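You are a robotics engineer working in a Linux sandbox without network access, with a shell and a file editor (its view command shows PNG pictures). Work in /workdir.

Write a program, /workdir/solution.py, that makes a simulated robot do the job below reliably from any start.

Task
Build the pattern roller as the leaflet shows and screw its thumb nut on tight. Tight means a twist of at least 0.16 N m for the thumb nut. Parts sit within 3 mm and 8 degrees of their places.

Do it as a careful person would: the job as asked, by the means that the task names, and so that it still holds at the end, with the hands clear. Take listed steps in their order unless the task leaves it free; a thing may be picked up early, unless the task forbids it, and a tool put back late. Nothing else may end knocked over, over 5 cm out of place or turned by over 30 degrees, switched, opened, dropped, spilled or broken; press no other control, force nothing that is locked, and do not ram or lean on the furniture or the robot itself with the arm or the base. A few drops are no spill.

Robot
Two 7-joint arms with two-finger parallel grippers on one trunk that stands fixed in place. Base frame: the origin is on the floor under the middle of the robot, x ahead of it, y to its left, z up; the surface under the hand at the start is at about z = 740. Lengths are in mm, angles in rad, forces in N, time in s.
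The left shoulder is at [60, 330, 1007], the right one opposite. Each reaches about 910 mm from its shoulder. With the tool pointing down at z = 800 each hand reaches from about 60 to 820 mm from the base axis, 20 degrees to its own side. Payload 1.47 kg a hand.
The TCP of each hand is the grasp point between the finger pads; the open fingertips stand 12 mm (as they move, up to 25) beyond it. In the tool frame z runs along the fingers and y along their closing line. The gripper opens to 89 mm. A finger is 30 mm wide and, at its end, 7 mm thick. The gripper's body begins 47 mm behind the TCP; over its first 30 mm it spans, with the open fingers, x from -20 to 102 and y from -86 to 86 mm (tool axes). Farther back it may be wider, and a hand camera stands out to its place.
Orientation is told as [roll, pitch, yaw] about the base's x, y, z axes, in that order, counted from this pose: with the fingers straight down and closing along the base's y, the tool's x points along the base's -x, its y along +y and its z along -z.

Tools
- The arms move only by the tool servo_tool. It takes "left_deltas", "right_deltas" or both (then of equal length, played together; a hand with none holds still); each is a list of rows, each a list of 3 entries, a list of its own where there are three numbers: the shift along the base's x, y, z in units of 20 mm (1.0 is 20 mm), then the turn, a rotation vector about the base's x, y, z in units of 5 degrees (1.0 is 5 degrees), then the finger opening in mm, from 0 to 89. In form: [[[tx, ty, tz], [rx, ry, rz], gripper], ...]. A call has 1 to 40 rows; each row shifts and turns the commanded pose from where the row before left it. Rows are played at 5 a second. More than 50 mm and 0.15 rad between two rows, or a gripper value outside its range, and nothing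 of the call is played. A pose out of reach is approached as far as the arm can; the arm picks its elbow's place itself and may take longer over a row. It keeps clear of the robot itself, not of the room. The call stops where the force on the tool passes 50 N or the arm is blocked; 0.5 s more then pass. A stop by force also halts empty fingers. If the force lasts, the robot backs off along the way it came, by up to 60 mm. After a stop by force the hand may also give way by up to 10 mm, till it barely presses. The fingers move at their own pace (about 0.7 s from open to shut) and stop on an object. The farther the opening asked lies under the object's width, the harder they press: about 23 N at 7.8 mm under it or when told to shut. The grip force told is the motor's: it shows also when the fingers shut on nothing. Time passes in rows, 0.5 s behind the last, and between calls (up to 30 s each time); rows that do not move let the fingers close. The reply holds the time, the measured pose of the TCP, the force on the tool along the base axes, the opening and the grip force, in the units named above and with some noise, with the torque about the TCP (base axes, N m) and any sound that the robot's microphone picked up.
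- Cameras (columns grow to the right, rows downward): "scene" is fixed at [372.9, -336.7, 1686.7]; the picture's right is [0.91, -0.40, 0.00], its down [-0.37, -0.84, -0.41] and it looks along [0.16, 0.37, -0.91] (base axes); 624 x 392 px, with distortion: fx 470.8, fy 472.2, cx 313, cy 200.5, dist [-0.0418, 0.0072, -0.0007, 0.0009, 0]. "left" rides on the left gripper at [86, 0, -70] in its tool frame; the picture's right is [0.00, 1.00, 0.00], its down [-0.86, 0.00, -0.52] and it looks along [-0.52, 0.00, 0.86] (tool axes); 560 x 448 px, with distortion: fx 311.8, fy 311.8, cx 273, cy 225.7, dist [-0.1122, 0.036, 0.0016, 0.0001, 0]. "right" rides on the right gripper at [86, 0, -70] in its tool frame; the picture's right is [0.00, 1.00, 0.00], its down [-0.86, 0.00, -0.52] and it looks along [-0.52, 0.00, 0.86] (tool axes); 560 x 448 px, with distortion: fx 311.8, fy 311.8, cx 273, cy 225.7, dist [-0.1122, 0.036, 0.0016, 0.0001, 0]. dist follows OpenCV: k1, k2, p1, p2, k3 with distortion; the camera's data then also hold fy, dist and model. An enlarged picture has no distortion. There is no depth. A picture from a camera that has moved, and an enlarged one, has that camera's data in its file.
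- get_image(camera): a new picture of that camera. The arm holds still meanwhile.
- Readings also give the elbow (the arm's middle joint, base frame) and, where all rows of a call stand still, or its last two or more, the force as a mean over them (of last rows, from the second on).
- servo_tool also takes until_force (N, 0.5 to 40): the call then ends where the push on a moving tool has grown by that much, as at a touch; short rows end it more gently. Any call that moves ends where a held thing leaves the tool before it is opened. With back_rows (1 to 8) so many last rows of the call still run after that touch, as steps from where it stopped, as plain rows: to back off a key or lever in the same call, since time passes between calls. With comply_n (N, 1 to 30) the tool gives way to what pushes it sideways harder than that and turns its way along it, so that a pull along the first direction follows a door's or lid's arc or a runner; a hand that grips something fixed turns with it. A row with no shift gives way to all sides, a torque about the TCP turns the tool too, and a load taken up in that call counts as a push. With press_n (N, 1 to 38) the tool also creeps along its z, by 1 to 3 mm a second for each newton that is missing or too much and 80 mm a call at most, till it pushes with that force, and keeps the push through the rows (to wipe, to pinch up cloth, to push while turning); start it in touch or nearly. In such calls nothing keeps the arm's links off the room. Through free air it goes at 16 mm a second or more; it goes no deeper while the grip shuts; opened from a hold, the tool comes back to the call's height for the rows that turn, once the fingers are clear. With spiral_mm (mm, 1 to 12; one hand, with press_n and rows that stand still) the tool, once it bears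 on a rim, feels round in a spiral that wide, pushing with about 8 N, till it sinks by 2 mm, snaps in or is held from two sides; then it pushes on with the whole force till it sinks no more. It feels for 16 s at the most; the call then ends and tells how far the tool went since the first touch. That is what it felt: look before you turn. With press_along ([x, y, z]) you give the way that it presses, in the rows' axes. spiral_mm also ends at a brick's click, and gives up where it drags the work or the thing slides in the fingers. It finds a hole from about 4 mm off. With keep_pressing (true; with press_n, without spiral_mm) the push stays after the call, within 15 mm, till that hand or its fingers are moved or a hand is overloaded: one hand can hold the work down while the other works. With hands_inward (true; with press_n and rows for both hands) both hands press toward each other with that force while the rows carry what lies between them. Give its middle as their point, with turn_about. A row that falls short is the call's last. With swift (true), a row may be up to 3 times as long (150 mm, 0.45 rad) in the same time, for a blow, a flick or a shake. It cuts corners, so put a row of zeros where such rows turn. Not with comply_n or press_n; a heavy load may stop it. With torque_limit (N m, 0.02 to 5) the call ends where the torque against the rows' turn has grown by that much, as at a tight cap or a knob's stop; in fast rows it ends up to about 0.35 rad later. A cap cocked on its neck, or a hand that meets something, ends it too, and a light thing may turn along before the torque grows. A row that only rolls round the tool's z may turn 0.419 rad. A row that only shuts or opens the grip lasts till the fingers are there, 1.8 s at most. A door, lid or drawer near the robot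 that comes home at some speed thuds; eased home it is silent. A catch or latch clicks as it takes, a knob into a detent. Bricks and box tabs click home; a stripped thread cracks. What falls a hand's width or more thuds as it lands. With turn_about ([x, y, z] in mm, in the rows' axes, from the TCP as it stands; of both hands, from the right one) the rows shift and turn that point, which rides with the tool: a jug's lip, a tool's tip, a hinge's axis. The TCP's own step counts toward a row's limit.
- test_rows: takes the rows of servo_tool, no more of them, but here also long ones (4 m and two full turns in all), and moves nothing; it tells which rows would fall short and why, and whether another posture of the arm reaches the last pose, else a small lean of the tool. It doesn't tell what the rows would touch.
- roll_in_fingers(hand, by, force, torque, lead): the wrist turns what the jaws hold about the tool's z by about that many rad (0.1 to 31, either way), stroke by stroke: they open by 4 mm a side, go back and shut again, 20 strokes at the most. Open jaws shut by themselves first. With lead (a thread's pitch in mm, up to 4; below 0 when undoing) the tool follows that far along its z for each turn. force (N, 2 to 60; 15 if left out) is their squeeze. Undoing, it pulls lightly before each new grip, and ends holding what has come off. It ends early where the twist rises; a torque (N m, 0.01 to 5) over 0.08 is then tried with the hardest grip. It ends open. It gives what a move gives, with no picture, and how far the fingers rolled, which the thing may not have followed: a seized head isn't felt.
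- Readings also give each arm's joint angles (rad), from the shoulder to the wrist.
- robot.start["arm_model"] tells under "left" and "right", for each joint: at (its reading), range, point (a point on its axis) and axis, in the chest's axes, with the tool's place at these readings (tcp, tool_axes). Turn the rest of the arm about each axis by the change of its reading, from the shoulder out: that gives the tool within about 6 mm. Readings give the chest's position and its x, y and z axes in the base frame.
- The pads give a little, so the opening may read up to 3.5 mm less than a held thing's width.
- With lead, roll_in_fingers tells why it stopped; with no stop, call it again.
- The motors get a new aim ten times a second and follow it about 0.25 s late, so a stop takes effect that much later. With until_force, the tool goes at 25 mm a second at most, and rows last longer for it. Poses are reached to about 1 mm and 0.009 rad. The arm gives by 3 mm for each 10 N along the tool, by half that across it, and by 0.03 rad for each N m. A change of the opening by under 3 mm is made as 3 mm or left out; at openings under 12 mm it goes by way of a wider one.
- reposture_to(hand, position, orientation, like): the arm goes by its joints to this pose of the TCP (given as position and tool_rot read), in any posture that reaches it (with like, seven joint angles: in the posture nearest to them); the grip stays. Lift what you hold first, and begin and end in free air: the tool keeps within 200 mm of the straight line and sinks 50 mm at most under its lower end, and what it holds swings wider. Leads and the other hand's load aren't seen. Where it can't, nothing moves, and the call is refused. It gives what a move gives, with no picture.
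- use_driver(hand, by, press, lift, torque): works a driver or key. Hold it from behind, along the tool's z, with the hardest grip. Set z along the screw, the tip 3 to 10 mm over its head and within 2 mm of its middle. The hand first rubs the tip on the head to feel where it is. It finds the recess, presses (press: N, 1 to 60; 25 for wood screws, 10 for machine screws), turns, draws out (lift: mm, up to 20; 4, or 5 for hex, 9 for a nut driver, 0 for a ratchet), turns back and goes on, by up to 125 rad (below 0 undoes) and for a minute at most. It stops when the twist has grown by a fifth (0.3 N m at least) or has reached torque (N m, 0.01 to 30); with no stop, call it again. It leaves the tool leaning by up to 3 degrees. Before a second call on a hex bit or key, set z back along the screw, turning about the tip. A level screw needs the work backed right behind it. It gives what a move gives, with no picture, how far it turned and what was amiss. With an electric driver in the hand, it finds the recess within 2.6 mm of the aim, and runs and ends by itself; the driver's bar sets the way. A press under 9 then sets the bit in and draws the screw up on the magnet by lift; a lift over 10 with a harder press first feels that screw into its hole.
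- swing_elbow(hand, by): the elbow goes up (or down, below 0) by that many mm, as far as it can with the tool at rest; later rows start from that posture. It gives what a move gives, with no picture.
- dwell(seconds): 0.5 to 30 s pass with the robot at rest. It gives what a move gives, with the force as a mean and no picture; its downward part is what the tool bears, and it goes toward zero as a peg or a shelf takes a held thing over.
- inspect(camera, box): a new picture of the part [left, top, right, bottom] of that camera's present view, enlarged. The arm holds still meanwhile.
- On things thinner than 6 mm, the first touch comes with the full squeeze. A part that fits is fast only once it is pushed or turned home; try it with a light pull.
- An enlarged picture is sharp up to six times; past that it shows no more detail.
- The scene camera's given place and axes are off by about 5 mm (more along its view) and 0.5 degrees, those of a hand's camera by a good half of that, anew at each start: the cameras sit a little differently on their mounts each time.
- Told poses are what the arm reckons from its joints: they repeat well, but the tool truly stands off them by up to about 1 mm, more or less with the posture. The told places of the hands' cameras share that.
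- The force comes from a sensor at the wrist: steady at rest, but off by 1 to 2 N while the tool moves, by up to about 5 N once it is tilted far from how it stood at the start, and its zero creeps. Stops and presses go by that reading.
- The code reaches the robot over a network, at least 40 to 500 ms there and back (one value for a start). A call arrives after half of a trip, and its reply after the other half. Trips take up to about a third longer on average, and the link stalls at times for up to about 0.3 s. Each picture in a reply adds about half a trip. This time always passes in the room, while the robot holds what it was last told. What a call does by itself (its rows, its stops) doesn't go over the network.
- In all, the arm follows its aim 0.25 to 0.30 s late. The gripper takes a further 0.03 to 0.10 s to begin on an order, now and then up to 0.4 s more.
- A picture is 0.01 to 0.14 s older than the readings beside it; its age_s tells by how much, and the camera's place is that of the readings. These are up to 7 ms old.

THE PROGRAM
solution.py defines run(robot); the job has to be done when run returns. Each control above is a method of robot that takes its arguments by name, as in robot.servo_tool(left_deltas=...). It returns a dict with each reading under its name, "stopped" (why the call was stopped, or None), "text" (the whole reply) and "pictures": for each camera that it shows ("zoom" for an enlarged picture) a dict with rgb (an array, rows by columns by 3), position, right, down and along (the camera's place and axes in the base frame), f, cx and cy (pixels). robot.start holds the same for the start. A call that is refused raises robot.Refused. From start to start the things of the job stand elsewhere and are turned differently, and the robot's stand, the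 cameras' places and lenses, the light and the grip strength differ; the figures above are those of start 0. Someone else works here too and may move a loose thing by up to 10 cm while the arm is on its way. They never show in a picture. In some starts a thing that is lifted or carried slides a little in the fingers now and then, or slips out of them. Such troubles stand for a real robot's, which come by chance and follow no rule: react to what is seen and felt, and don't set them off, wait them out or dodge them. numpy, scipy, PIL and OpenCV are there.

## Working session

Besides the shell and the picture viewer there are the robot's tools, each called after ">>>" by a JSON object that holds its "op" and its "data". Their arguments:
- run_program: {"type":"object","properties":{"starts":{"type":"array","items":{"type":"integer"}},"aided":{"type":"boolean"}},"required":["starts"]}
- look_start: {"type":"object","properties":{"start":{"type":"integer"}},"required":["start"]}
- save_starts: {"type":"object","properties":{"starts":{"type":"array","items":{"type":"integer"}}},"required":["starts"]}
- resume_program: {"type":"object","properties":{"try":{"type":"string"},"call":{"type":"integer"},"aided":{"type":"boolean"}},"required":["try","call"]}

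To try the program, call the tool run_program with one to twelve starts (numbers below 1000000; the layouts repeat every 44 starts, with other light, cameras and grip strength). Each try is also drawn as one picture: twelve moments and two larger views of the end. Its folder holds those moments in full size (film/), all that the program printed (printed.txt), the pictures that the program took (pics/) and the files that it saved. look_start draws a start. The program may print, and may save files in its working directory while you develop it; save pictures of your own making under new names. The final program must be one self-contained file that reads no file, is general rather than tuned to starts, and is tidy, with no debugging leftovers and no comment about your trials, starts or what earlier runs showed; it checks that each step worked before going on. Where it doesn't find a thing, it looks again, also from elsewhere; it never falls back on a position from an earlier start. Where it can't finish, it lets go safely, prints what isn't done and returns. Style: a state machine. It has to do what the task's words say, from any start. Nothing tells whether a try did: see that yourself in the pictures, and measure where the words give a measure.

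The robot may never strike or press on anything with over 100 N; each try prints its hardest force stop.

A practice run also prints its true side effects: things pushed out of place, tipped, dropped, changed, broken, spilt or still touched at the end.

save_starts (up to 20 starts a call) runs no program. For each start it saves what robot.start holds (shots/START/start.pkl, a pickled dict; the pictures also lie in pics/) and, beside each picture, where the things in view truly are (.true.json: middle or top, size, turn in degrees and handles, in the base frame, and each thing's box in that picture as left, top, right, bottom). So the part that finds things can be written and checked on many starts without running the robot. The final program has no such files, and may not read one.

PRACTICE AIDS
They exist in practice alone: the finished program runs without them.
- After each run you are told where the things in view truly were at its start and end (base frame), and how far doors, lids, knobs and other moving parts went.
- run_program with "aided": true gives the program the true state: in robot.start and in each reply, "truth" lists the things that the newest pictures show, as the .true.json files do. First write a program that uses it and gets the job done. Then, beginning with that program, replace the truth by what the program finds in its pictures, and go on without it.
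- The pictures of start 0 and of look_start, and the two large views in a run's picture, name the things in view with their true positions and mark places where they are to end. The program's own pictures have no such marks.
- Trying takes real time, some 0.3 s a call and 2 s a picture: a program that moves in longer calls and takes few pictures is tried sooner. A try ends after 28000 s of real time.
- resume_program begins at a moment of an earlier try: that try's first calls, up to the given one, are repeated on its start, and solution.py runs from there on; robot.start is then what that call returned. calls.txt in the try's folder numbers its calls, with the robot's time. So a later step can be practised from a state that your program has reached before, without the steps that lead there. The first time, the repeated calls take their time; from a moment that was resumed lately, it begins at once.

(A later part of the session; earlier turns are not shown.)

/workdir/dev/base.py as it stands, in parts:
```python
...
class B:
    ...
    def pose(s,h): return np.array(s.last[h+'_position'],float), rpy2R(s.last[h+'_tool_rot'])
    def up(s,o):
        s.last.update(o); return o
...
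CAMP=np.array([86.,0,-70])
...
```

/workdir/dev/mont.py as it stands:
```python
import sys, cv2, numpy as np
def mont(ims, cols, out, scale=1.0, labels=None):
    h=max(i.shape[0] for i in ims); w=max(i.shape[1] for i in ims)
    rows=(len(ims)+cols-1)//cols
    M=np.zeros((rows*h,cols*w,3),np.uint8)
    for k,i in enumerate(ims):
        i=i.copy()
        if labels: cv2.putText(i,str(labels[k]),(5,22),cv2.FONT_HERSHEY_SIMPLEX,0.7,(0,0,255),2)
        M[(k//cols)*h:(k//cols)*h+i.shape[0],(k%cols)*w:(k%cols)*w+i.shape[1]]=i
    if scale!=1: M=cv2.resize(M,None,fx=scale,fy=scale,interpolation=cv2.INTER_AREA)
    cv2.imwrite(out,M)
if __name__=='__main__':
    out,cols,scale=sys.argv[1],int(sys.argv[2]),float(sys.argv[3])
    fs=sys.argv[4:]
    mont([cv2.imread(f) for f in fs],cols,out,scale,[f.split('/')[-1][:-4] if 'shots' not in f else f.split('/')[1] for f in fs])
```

View /workdir/view/m1.png

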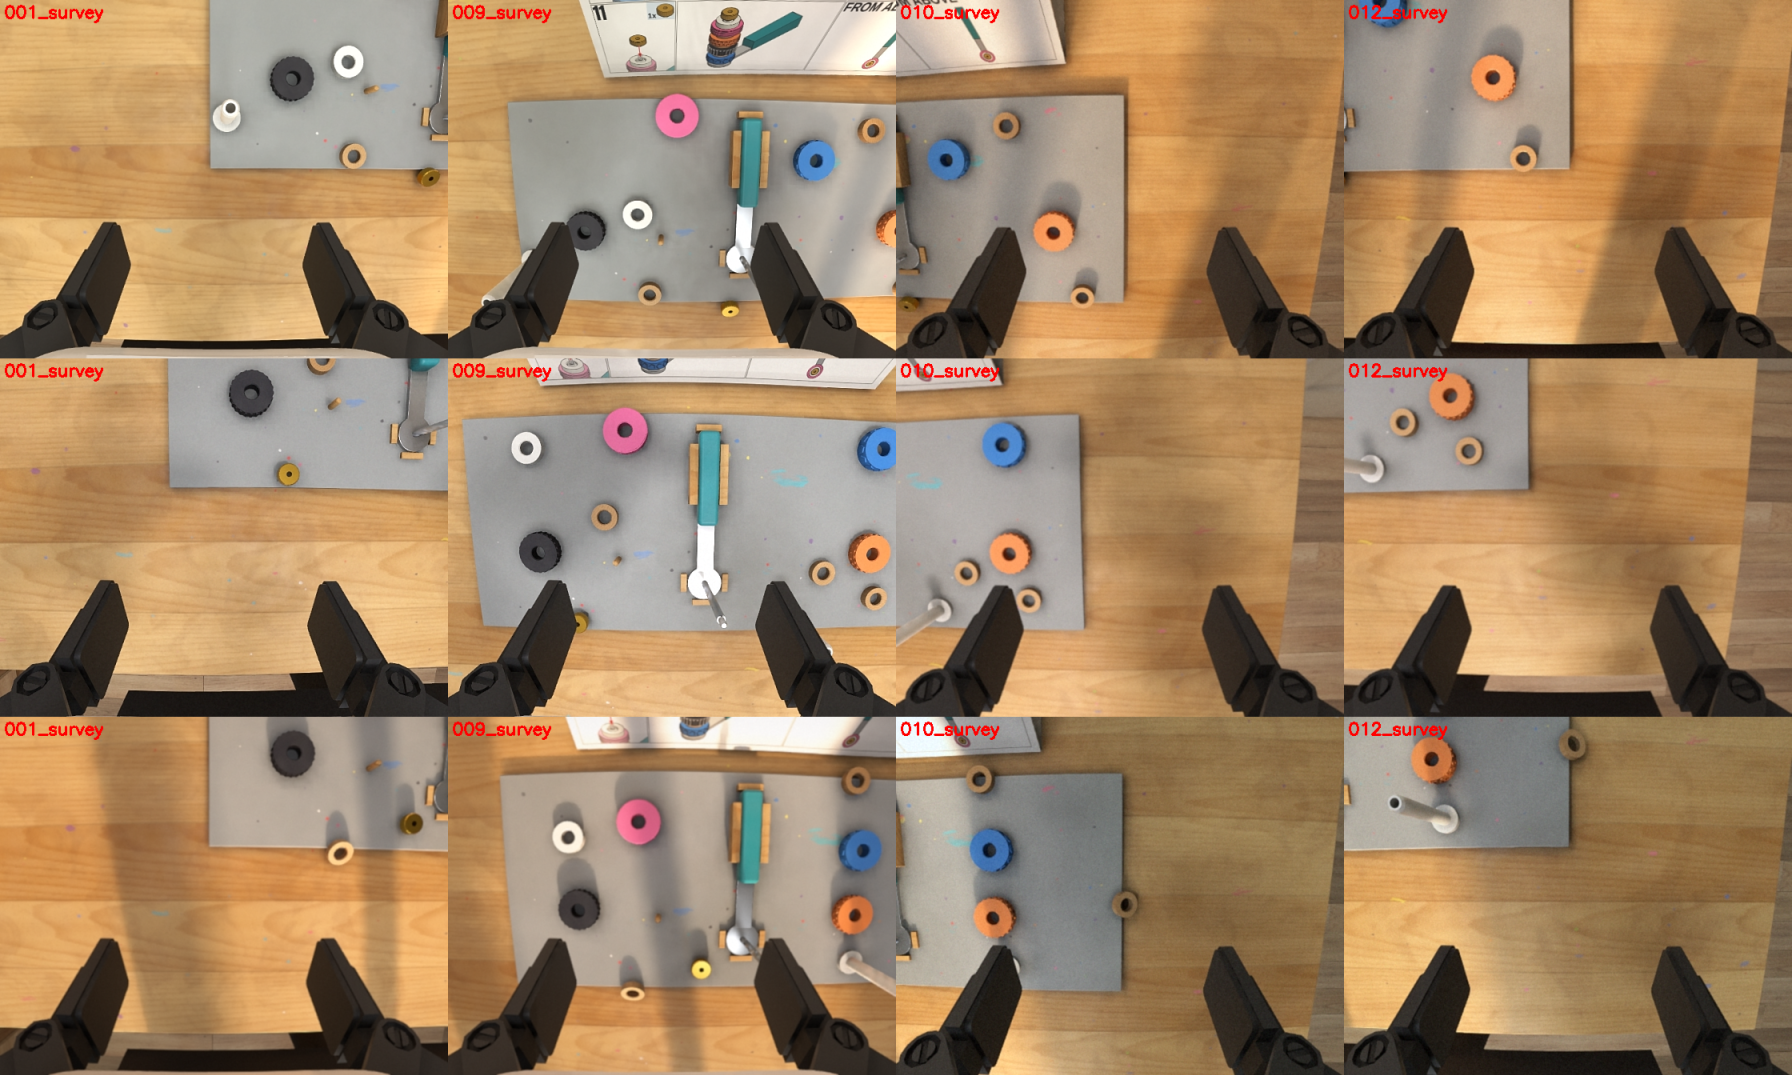

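```bash
cd /workdir && cat > dev/vis0.py <<'E'
import numpy as np, cv2, pickle, glob
from scipy.spatial.transform import Rotation
UP=np.array([0.,0.,1.])
def unit(v): return v/np.linalg.norm(v,axis=-1,keepdims=True)
def across(n):
    u=unit(np.cross(n,[0.,1.,0.] if abs(n[1])<.9 else [1.,0,0])); return u,np.cross(n,u)
class View:
    def __init__(s,pic,shift=0):
        s.rgb=np.asarray(pic['rgb'],np.float32); s.eye=np.array(pic['position'])+shift
        s.axes=np.array([pic['right'],pic['down'],pic['along']]); s.f=np.array([pic['f'],pic.get('fy',pic['f'])]); s.c=np.array([pic['cx'],pic['cy']]); s.dist=pic.get('dist')
        s.sm=cv2.GaussianBlur(s.rgb,(0,0),1.0)
    def project(s,P):
        q=(P-s.eye)@s.axes.T; x,y=q[...,0]/q[...,2],q[...,1]/q[...,2]
        if s.dist is not None:
            k1,k2,p1,p2,k3=s.dist; r2=x*x+y*y; k=1+r2*(k1+r2*(k2+r2*k3))
            x,y=x*k+2*p1*x*y+p2*(r2+2*x*x), y*k+p1*(r2+2*y*y)+2*p2*x*y
        return np.stack([x,y],-1)*s.f+s.c
class Shape:
    def __init__(s,prof,skip=()):
        s.prof=np.array(prof,float); s.skip=skip
        s.solid=np.zeros((1300,300),np.uint8); cv2.fillPoly(s.solid,[np.round((s.prof+[0,5])*10).astype(np.int32)],1)
        s.solid=cv2.erode(s.solid,np.ones((3,3),np.uint8))
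    def outline(s,base,n,eye,step=1.0):
        d=eye-base; eh=d@n; rad=d-eh*n; rho=np.linalg.norm(rad); u=rad/rho; v=np.cross(n,u)
        P=[];T=[];I=[]
        for i,((r,h),(r2,h2)) in enumerate(zip(s.prof,np.roll(s.prof,-1,0))):
            if r>0 and i not in s.skip:
                a=np.linspace(0,2*np.pi,max(24,int(6.28*r/step)),endpoint=False)
                P.append(np.stack([r*np.cos(a),r*np.sin(a),0*a+h],1)); T.append(np.stack([-np.sin(a),np.cos(a),0*a],1)); I+=[i]*len(a)
            if h2-h>2.5 and r>0:
                c=(r*(h2-h)-(r2-r)*(h-eh))/(rho*(h2-h))
                if abs(c)<1:
                    t=np.linspace(0,1,int((h2-h)/step/2)+3)[1:-1,None]
                    for sn in (np.sqrt(1-c*c),-np.sqrt(1-c*c)):
                        A=np.array([r*c,r*sn,h]);Bq=np.array([r2*c,r2*sn,h2]); P.append(A+t*(Bq-A)); T.append(0*t+unit(Bq-A)); I+=[100+i]*len(t)
        P=np.concatenate(P);T=np.concatenate(T);I=np.array(I)
        Q=P[:,None]+unit([rho,0,eh]-P)[:,None]*np.geomspace(.3,110,40)[:,None]
        hid=s.solid[np.clip(np.round((Q[...,2]+5)*10),0,1299).astype(int),np.minimum(np.round(np.hypot(Q[...,0],Q[...,1])*10),299).astype(int)].any(1)
        M=np.array([u,v,n]); return base+P[~hid]@M,T[~hid]@M,I[~hid]
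def match(v,P,T,win):
    p=v.project(P); G=np.stack([v.project(P+e*.01)-p for e in np.eye(3)],-1)*100
    t=unit(np.einsum('nij,nj->ni',G,T)); nn=t[:,::-1]*[1,-1]; J=np.einsum('ni,nij->nj',nn,G)
    sc=v.f[0]/np.median((P-v.eye)@v.axes[2]); w=int(max(2,win*sc))+2; o=np.arange(-w,w+1.)
    q=(p[:,None]+nn[:,None]*o[:,None]).astype(np.float32)
    prof=sum(cv2.remap(v.sm,(q+k*t[:,None]).astype(np.float32),None,cv2.INTER_LINEAR,borderMode=cv2.BORDER_REPLICATE) for k in (-1.5,0,1.5))/3
    g=np.linalg.norm(prof[:,2:]-prof[:,:-2],axis=2)/2
    a,b,c=g[:,:-2],g[:,1:-1],g[:,2:]; oo=o[2:-2]
    val=(b>=a)*(b>c)*b*b/(b*b+9)*np.exp(-(oo/(w-2))**2); k=val.argmax(1); i=np.arange(len(k))
    a,b,c=a[i,k],b[i,k],c[i,k]; e=oo[k]+.5*(a-c)/np.minimum(a-2*b+c,-1e-6)
    H,W=v.rgb.shape[:2]; ok=(p>2).all(1)&(p[:,0]<W-3)&(p[:,1]<H-3)
    return e/sc,J/sc,(val[i,k]>0)*b*b/(b*b+9)*ok,ok
def fit(shape,base,n,views,wins=(3,3,2,2,1.2,1.2,.7,.7,.4,.4),lean=.05):
    base=np.array(base,float); n=np.array(n,float); n0=n.copy(); b0=base.copy()
    for win in wins:
        u,v=across(n); A=[];E=[];Wt=[];II=[]
        for vw in views:
            P,T,I=shape.outline(base,n,vw.eye); e,J,w,ok=match(vw,P,T,win); d=P-base
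            A.append(np.c_[J,(J*np.cross(u,d)).sum(1),(J*np.cross(v,d)).sum(1)]);E.append(e);Wt.append(w);II.append(I)
        A,E,Wt,II=map(np.concatenate,(A,E,Wt,II)); x=np.zeros(5); rv=np.cross(n,n0)
        pri=np.diag([.01,.01,.01,.01/lean**2,.01/lean**2]); x0=np.r_[b0-base,rv@u,rv@v]
        for _ in range(4):
            w=Wt/(1+((E-A@x)/(win*.3))**2)**2*(0.3/win)
            x=np.linalg.solve(A.T@(A*w[:,None])+pri,A.T@(w*E)+pri@x0)
        base=base+x[:3]; n=unit(n+np.cross(x[3]*u+x[4]*v,n))
    return base,n,(Wt*np.exp(-((E-A@x)/.2)**2)).mean()
def draw(vw,shape,base,n,k=1):
    im=cv2.resize(vw.rgb.astype(np.uint8)[...,::-1].copy(),None,fx=k,fy=k,interpolation=cv2.INTER_CUBIC)
    for p in (vw.project(shape.outline(base,n,vw.eye)[0])+.5)*k-.5: cv2.circle(im,tuple(int(a) for a in np.round(p*4)),4,(0,255,0),-1,cv2.LINE_AA,2)
    return im
def ld(f): return pickle.load(open(f,'rb'))
E
cat > dev/dims.py <<'E'
import sys; sys.path.insert(0,'dev')
from vis0 import *
from mont import mont
np.set_printoptions(precision=2,suppress=True,linewidth=150)
def ring(R,H,r=8.4,c=1): return [(r+c,0),(R,0),(R,H),(r+c,H),(r,H-c),(r,c)]
S={'wooden':ring(16,9),'end':ring(19,9),'blue':ring(25,14),'black':ring(25,14),'orange':ring(25,14),'pink':ring(25.5,14),
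 'roller':[(4.4,0),(17,0),(17,6),(8,6),(8,97),(6.5,100),(4.4,100)],
 'thumb':[(3,0),(6.5,0),(6.5,4),(12,4),(12.8,5),(12.8,13),(12,14),(3,14)]}
def refine(prof,items,fixr,fixh):
    prof=np.array(prof,float)
    for it in range(8):
        sh=Shape(prof); rows=[];E=[];W=[]; K=len(prof); M=len(items)
        for m,itm in enumerate(items):
            vw=itm[0]; itm[1],itm[2],sc=fit(sh,itm[1],itm[2],[vw],wins=(5,4,3,3,2,2,1.2,1,.7,.5) if it==0 else (.6,.5,.4),lean=.02)
            P,T,I=sh.outline(itm[1],itm[2],vw.eye); e,J,w,ok=match(vw,P,T,.6 if it<4 else .35); d=P-itm[1]; n=itm[2]; rad=unit(d-np.outer(d@n,n)); u,v=across(n)
            A=np.zeros((len(P),2*K+5*M)); i=np.arange(len(P)); A[i,2*(I%100)]=(J*rad).sum(1); A[i,2*(I%100)+1]=(J@n)*(I<100)
            A[:,2*K+5*m:2*K+5*m+5]=np.c_[J,(J*np.cross(u,d)).sum(1),(J*np.cross(v,d)).sum(1)]
            rows.append(A);E.append(e);W.append(w/(1+(e/.25)**2))
        A,E,W=map(np.concatenate,(rows,E,W)); pr=np.r_[np.ones(2*K)*.5,np.tile([.01,.01,.01,3000,3000],M)]; pr[2*fixr]=1e6; pr[2*fixh+1]=1e6
        prof+=np.linalg.solve(A.T@(A*W[:,None])+np.diag(pr),A.T@(W*E))[:2*K].reshape(-1,2)
    return prof
if __name__=='__main__':
  ims=[]
  for nm,prof in S.items():
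    items=[]
    for f in sorted(glob.glob(f'runs/008_start0/*_{nm}_*.pkl')):
        if not f.endswith(('far.pkl','near.pkl')): continue
        d=ld(f); H=max(p[1] for p in prof); items.append([View(d['pic']),d['P']-UP*H,UP])
    p=refine(prof,items,{'roller':2,'thumb':5}.get(nm,2),{'roller':5,'thumb':6}.get(nm,2))
    print(nm,p.round(2).tolist(),[(i[1].round(1).tolist(),i[2][:2].round(3).tolist()) for i in items[:2]])
    ims.append(draw(items[1][0],Shape(p),*items[1][1:]))
  mont(ims,4,'view/m1.png',.8)
  for f in sorted(glob.glob('runs/008_start0/0[05]*.pkl'))[::3]:
    d=ld(f); print(d['hand'],d['R'].T@(d['pic']['position']-d['p']),(d['R'].T@d['pic']['along']).round(4).tolist())
E
python3 dev/dims.py
```

```text
wooden [[9.4, 0.0], [15.87, -1.64], [16.0, 9.0], [9.44, 9.01], [8.57, 8.27], [8.37, 0.98]] [([697.4, -277.1, 750.1], [0.001, 0.03]), ([697.6, -277.2, 748.0], [-0.066, -0.042])]
end [[9.4, 0.0], [18.95, -0.12], [19.0, 9.0], [9.57, 8.97], [8.53, 7.99], [8.63, 0.82]] [([728.3, 163.3, 750.1], [-0.01, 0.0]), ([728.2, 163.1, 750.2], [-0.0, 0.0])]
blue [[9.26, -0.03], [24.69, -0.88], [25.0, 14.0], [9.59, 14.17], [8.6, 12.97], [8.63, 0.9]] [([660.1, 79.9, 748.8], [0.002, -0.0]), ([659.6, 80.2, 749.5], [0.0, -0.0])]
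black [[9.28, -0.05], [24.83, -0.43], [25.0, 14.0], [9.29, 14.57], [8.46, 13.11], [8.66, 0.9]] [([613.6, 165.1, 754.4], [-0.012, -0.004]), ([611.9, 165.2, 749.3], [-0.001, -0.001])]
orange [[9.4, 0.0], [24.86, -0.05], [25.0, 14.0], [9.66, 13.87], [8.59, 13.42], [8.86, -0.79]] [([582.5, -218.4, 750.6], [-0.002, -0.001]), ([578.3, -217.9, 747.2], [-0.067, -0.051])]
pink [[9.17, 0.23], [25.74, -0.22], [25.5, 14.0], [9.58, 14.25], [8.74, 12.76], [8.77, 0.94]] [([574.4, 75.5, 747.7], [-0.022, 0.019]), ([574.0, 76.0, 747.6], [-0.012, 0.011])]
roller [[4.4, 0.0], [16.85, 0.09], [17.0, 6.15], [7.91, 5.98], [8.16, 96.29], [6.43, 100.0], [4.48, 99.63]] [([502.0, 200.0, 750.0], [0.023, 0.009]), ([504.0, 199.9, 746.1], [-0.027, 0.002])]
thumb [[3.11, 0.03], [6.5, 0.0], [6.5, 4.0], [12.0, 4.0], [12.57, 4.53], [12.8, 12.92], [11.83, 14.0], [3.27, 13.99]] [([509.6, 103.2, 753.5], [0.003, -0.002]), ([509.9, 102.9, 752.5], [-0.003, 0.004])]
left [ 86.2    0.82 -69.7 ] [-0.5188, 0.0005, 0.8549]
left [ 85.61   0.8  -70.25] [-0.5167, 0.0016, 0.8562]
left [ 85.26   0.55 -69.97] [-0.5167, 0.0018, 0.8561]
left [ 85.71   0.28 -70.61] [-0.5167, 0.0023, 0.8562]
left [ 85.34   0.66 -70.28] [-0.5179, 0.0014, 0.8554]
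left [ 85.4   0.6 -70.4] [-0.5174, 0.0005, 0.8557]
left [ 85.34   0.44 -70.43] [-0.518, 0.0023, 0.8554]
```

View /workdir/view/m1.png

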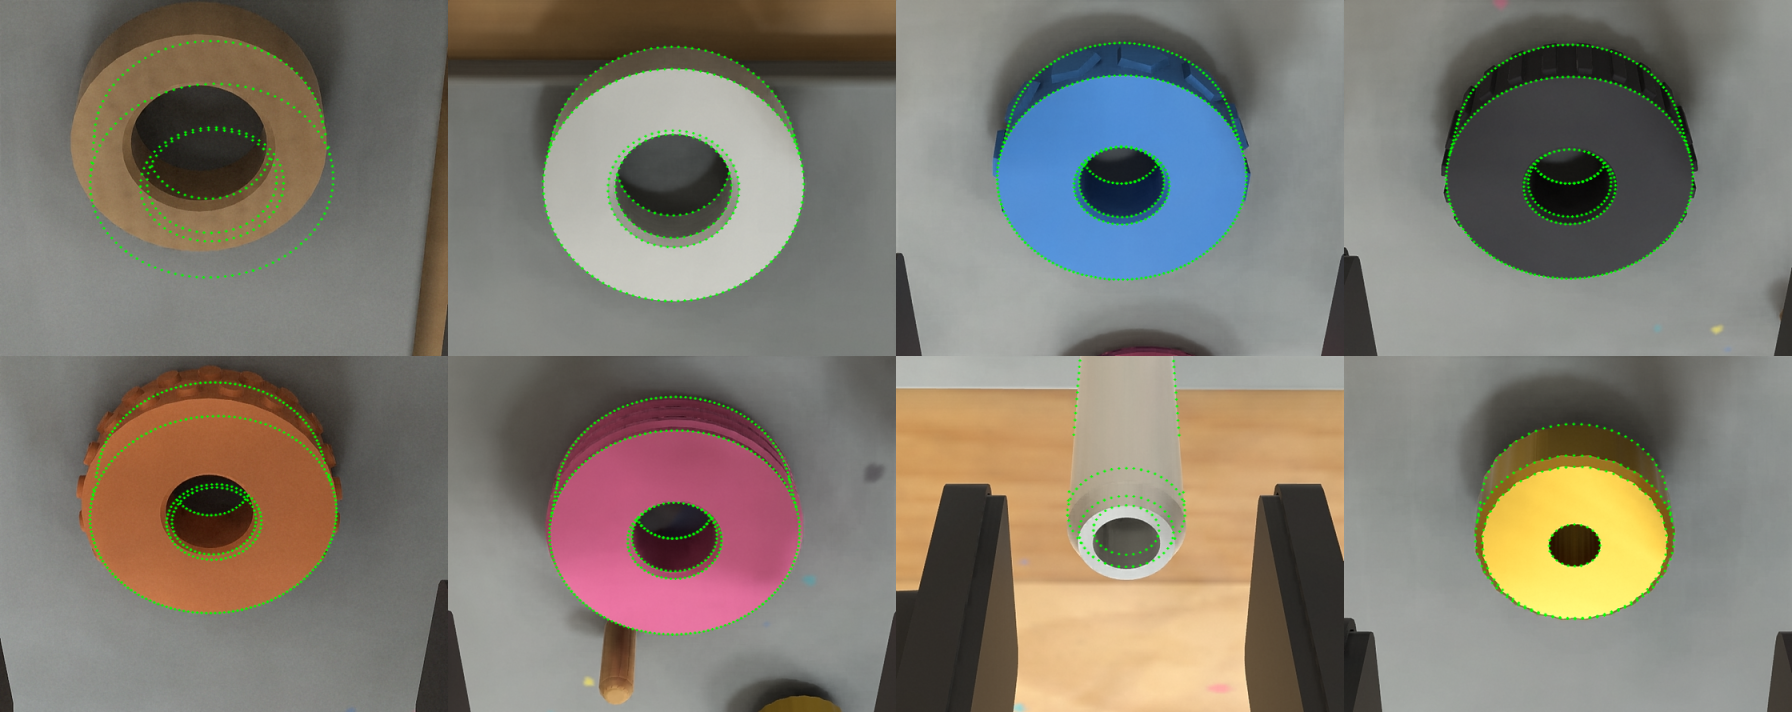

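```bash
cd /workdir && cat dev/base.py > solution.py; cat >> solution.py <<'E'
def run(robot):
    b=B(robot); L=open('log.txt','w')
    def log(*a): print(*a,file=L,flush=True)
    for h,s in (('left',1),('right',-1)):
        o=b.up(robot.reposture_to(hand=h,position=[400,280*s,1020],orientation=[0,0,np.pi],like=[0.4,-0.4,-0.25,2.05,-0.1,1.45,0.1]))
        log(o['t'],o[h+'_position'],o[h+'_tool_rot'],o[h+'_joint angles'],o[h+'_elbow'])
    log(o['text'])
    h='right'
    ax=np.array([430,-100,0.])
    cmd=b.pose(h)[0].copy()
    def step(d,n=1,tail=0,tag='',**kw):
        nonlocal cmd
        d=np.array(d,float); cmd=cmd+d
        o=b.up(robot.servo_tool(right_deltas=[[list(d/n/20),[0,0,0],40]]*n+[[[0,0,0],[0,0,0],40]]*tail,**kw))
        log(tag,round(o['t'],1),d.round(1),'err',(b.pose(h)[0]-cmd).round(2),o[h+'_tool_rot'],o[h+'_wrist_force'],o[h+'_ft_torque'])
    def dw():
        o=b.up(robot.dwell(seconds=.5)); log('   dwell',(b.pose(h)[0]-cmd).round(2),o[h+'_tool_rot'],o[h+'_wrist_force'],o[h+'_ft_torque'])
    def cam():
        c=robot.get_image(camera=h)['pictures'][h]; p,R=b.pose(h); log('   cam',(c['position']-p-R@CAMP).round(2),c['along'],c['right'])
    step(ax+[0,0,930]-cmd,6); dw(); dw(); cam()
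    step([35,0,0],2); dw(); dw(); cam()
    for d in ([.3,0,0],)*4+([-.3,0,0],)*6+([0,.3,0],)*4+([0,-.3,0],)*6: step(d)
    dw(); cam()
    for k in range(5): step([0,0,-20],4,until_force=4)
    dw(); cam()
    step([0,0,5],1); dw()
    for k in range(3): step([0,0,-3],1)
    dw()
    log(robot.test_rows(right_deltas=[[[20,0,0],[0,0,0],40],[[5,0,0],[0,0,0],40]]))
E
```

```text
(no output)
```

>>> {"op": "run_program", "data": {"starts": [4]}}

```text
start 4: the program ran to its end; ended at 62 s after 46 calls; force stops 0; side effects: none; picture: runs/010_start4/film.png
truly, at the start (base frame, mm): roller core middle [544.0, 304.0, 799.0], turned 154.0 degrees; blue pattern ring middle [698.0, -40.0, 756.0], turned -54.0 degrees; wooden spacer middle [537.0, 115.0, 753.0], turned -162.0 degrees; black pattern ring middle [644.0, 271.0, 756.0], turned -52.0 degrees; wooden spacer middle [791.0, -163.0, 753.0], turned 177.0 degrees; orange pattern ring middle [724.0, -171.0, 756.0], turned 143.0 degrees; wooden spacer middle [726.0, -257.0, 753.0], turned -127.0 degrees; pink pattern ring middle [740.0, 195.0, 756.0], turned 158.0 degrees; end collar middle [652.0, 179.0, 753.0], turned -69.0 degrees; thumb nut middle [507.0, 3.0, 751.0], turned 106.0 degrees; grey work board middle [655.0, 50.0, 755.0], turned -90.0 degrees; pattern roller frame middle [667.0, 50.0, 807.0], turned -90.0 degrees
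truly, at the end (base frame, mm): roller core middle [544.0, 304.0, 799.0], turned 154.0 degrees; blue pattern ring middle [698.0, -40.0, 756.0], turned -54.0 degrees; wooden spacer middle [537.0, 115.0, 753.0], turned -162.0 degrees; black pattern ring middle [644.0, 271.0, 756.0], turned -52.0 degrees; wooden spacer middle [791.0, -163.0, 753.0], turned 177.0 degrees; orange pattern ring middle [724.0, -171.0, 756.0], turned 143.0 degrees; wooden spacer middle [726.0, -257.0, 753.0], turned -127.0 degrees; pink pattern ring middle [740.0, 195.0, 756.0], turned 158.0 degrees; end collar middle [652.0, 179.0, 753.0], turned -69.0 degrees; thumb nut middle [507.0, 3.0, 751.0], turned 106.0 degrees; grey work board middle [655.0, 50.0, 755.0], turned -90.0 degrees; pattern roller frame middle [667.0, 50.0, 807.0], turned -90.0 degrees
```

```bash
cd /workdir && cat runs/010_start4/log.txt | cut -c1-400
```

```text
3.9 [400.1, 280.0, 1019.6] [0.002, 0.002, -3.142] [0.236, -0.463, -0.075, 2.328, -0.035, 1.271, 0.18] [-20.0, 353.0, 1293.1]
7.6 [399.8, -280.2, 1019.7] [0.002, -0.002, 3.14] [0.201, -0.457, -0.045, 2.327, -0.023, 1.276, 0.169] [-20.0, -349.0, 1293.0]
t: 7.6
left_position: [400.2, 279.9, 1019.6]
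left_tool_rot: [0.001, 0.001, 3.142]
left_wrist_force: [0.1, -0.4, 0.0]
left_ft_torque: [0.06, 0.03, 0.0]
left_finger_gap: 88.8
left_finger_force: 0.1
left_joint angles: [0.237, -0.461, -0.077, 2.328, -0.035, 1.271, 0.178]
left_elbow: [-19.8, 354.0, 1293.0]
right_position: [399.8, -280.2, 1019.7]
right_tool_rot: [0.002, -0.002, 3.14]
right_wrist_force: [-0.2, -0.1, 0.2]
right_ft_torque: [0.02, -0.02, 0.0]
right_finger_gap: 88.8
right_finger_force: 0.0
right_joint angles: [0.201, -0.457, -0.045, 2.327, -0.023, 1.276, 0.169]
right_elbow: [-20.0, -349.0, 1293.0]
chest position: [0.2, 0.1, 1006.9]
chest axes: [[1.0, 0.0, 0.0], [0.0, 1.0, 0.0], [0.0, 0.0, 1.0]]
 9.9 [ 30.2 180.2 -89.7] err [-0.2 -0.1 -0.3] [0.002, -0.002, -3.136] [0.0, 0.0, 0.1] [0.0, 0.01, 0.0]
   dwell [-0.3 -0.1 -0.3] [0.0, -0.002, -3.138] [-0.1, 0.0, 0.1] [0.0, -0.01, 0.01]
   dwell [-0.3 -0.1 -0.3] [0.0, -0.002, -3.138] [0.0, -0.1, 0.2] [0.01, 0.01, 0.0]
   cam [ 0.46 -0.21  0.27] [-0.5176 -0.0016 -0.8556] [ 3.7e-03 -1.0e+00 -4.0e-04]
 14.7 [35.  0.  0.] err [ 0.2  0.4 -0.1] [0.0, -0.002, -3.138] [0.1, 0.0, -0.1] [0.01, 0.01, 0.01]
   dwell [-0.2  0.3  0. ] [0.0, -0.002, -3.138] [-0.2, 0.0, 0.3] [0.0, -0.03, 0.01]
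   dwell [-0.2  0.3  0. ] [0.0, -0.002, -3.138] [-0.2, 0.0, 0.2] [0.01, -0.02, 0.0]
   cam [ 0.56 -0.51 -0.03] [-0.5178 -0.0021 -0.8555] [ 4.3e-03 -1.0e+00 -2.0e-04]
 19.2 [0.3 0.  0. ] err [-0.5  0.3  0. ] [0.0, -0.002, -3.138] [-0.1, 0.0, 0.1] [0.01, -0.01, 0.0]
 20.4 [0.3 0.  0. ] err [-0.1 -0.7 -0.1] [0.0, -0.002, -3.138] [-0.1, -0.1, 0.1] [0.02, -0.01, 0.01]
 21.5 [0.3 0.  0. ] err [-0.5 -0.6 -0.1] [0.0, -0.002, -3.138] [-0.1, 0.1, 0.1] [-0.01, -0.02, 0.01]
 22.6 [0.3 0.  0. ] err [ 0.2  0.5 -0.1] [0.0, -0.002, -3.136] [-0.2, -0.2, 0.0] [0.04, -0.02, 0.0]
 23.7 [-0.3  0.   0. ] err [ 0.5  0.4 -0.1] [0.0, -0.002, -3.138] [-0.2, 0.0, 0.3] [0.01, -0.03, 0.0]
 24.8 [-0.3  0.   0. ] err [-0.2 -0.6 -0.1] [0.0, -0.002, -3.138] [0.1, 0.0, 0.3] [0.0, 0.01, 0.0]
 26.0 [-0.3  0.   0. ] err [ 0.1 -0.6  0. ] [0.0, -0.002, -3.138] [-0.3, 0.0, 0.2] [0.0, -0.04, 0.0]
 27.1 [-0.3  0.   0. ] err [-0.4  0.4 -0.3] [0.0, -0.002, -3.136] [0.0, 0.0, 0.4] [0.01, 0.0, 0.0]
 28.2 [-0.3  0.   0. ] err [ 0.   0.3 -0.3] [0.0, -0.002, -3.138] [-0.1, -0.2, 0.4] [0.03, -0.02, 0.0]
 29.3 [-0.3  0.   0. ] err [ 0.3  0.3 -0.3] [0.0, -0.002, -3.138] [-0.1, 0.0, 0.2] [0.01, -0.02, 0.0]
 30.6 [0.  0.3 0. ] err [ 0.3  0.  -0.3] [0.0, -0.002, -3.138] [-0.1, 0.0, 0.3] [0.01, -0.01, 0.0]
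 31.7 [0.  0.3 0. ] err [ 0.2 -0.3 -0.3] [0.0, -0.002, -3.138] [0.0, 0.0, 0.4] [0.01, -0.01, 0.0]
 32.9 [0.  0.3 0. ] err [-0.4  0.3  0. ] [0.0, -0.002, -3.136] [0.0, -0.1, 0.4] [0.01, 0.0, 0.0]
 34.0 [0.  0.3 0. ] err [-0.3 -0.1  0. ] [0.0, -0.002, -3.138] [-0.2, -0.1, 0.3] [0.01, -0.03, 0.0]
 35.2 [ 0.  -0.3  0. ] err [-0.3  0.2  0. ] [0.0, -0.002, -3.138] [-0.2, -0.2, 0.2] [0.03, -0.04, 0.0]
 36.4 [ 0.  -0.3  0. ] err [-0.3  0.5  0. ] [0.0, -0.002, -3.138] [-0.1, 0.0, 0.2] [0.0, -0.02, 0.0]
 37.5 [ 0.  -0.3  0. ] err [ 0.6 -0.2 -0.1] [0.0, -0.002, -3.138] [0.1, -0.1, 0.4] [0.01, 0.01, 0.0]
 38.7 [ 0.  -0.3  0. ] err [ 0.4  0.2 -0.1] [0.0, -0.002, -3.138] [0.0, -0.1, 0.2] [0.0, 0.0, 0.0]
 39.9 [ 0.  -0.3  0. ] err [-0.3 -0.2 -0.1] [0.0, -0.002, -3.138] [-0.1, -0.1, 0.2] [0.02, -0.01, 0.01]
 41.1 [ 0.  -0.3  0. ] err [-0.3  0.2 -0.1] [0.0, -0.002, -3.138] [0.0, -0.1, 0.2] [0.01, 0.01, 0.01]
   dwell [-0.3  0.2 -0.1] [0.0, -0.002, -3.138] [0.0, -0.1, 0.2] [0.01, 0.01, 0.01]
   cam [ 0.86 -0.41  0.17] [-0.5176 -0.0017 -0.8556] [ 4.1e-03 -1.0e+00 -4.0e-04]
 44.9 [  0.   0. -20.] err [ 0.3  0.3 -0.6] [0.0, -0.002, -3.136] [0.0, -0.1, 0.4] [0.01, 0.0, 0.01]
 46.6 [  0.   0. -20.] err [-0.3 -0.1 -0.2] [0.0, -0.002, -3.138] [0.0, -0.1, 0.3] [0.01, 0.0, 0.01]
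 48.4 [  0.   0. -20.] err [0.5 0.  0. ] [0.0, -0.002, -3.138] [0.0, -0.1, 0.4] [0.01, 0.01, 0.01]
 50.2 [  0.   0. -20.] err [-0.2 -0.2 -0.1] [0.0, -0.002, -3.138] [0.2, 0.0, 0.4] [0.0, 0.03, 0.0]
 52.0 [  0.   0. -20.] err [-0.1 -0.1  0.4] [0.0, -0.002, -3.136] [0.2, 0.1, 0.4] [-0.01, 0.02, 0.0]
   dwell [-0.3 -0.2  0.3] [0.0, -0.002, -3.136] [0.0, 0.0, 0.4] [0.0, 0.0, 0.0]
   cam [ 0.86 -0.58 -0.03] [-0.5178 -0.0014 -0.8555] [ 4.2e-03 -1.0e+00 -8.0e-04]
 55.1 [0. 0. 5.] err [0.2 0.1 0.7] [0.0, -0.002, -3.138] [-0.1, 0.0, 0.1] [0.0, -0.02, 0.01]
   dwell [0.3 0.2 0.5] [0.0, -0.002, -3.138] [0.1, -0.2, 0.1] [0.02, 0.02, 0.0]
 57.7 [ 0.  0. -3.] err [0.  0.1 0. ] [0.0, 0.0, -3.137] [0.0, -0.1, 0.0] [0.01, 0.01, 0.0]
 58.9 [ 0.  0. -3.] err [-0.2  0.  -0.3] [0.0, -0.002, -3.137] [0.1, -0.2, 0.1] [0.03, 0.02, 0.0]
 60.0 [ 0.  0. -3.] err [ 0.   0.2 -0.3] [0.0, -0.002, -3.137] [0.1, 0.0, 0.3] [0.0, 0.02, 0.01]
   dwell [ 0.1  0.3 -0.2] [0.0, -0.002, -3.138] [0.0, 0.0, 0.3] [0.0, 0.01, 0.01]
{'stopped': None, 'text': 'right hand would fall short: row 1, 2 (row 1: the arm is stretched; short by 120.0 mm and 0.0 rad; no clear posture reaches the last pose from here)', 'right hand would fall short': 'row 1, 2 (row 1: the arm is stretched; short by 120.0 mm and 0.0 rad; no clear posture reaches the last pose from here)', 'pictures': {}}
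```

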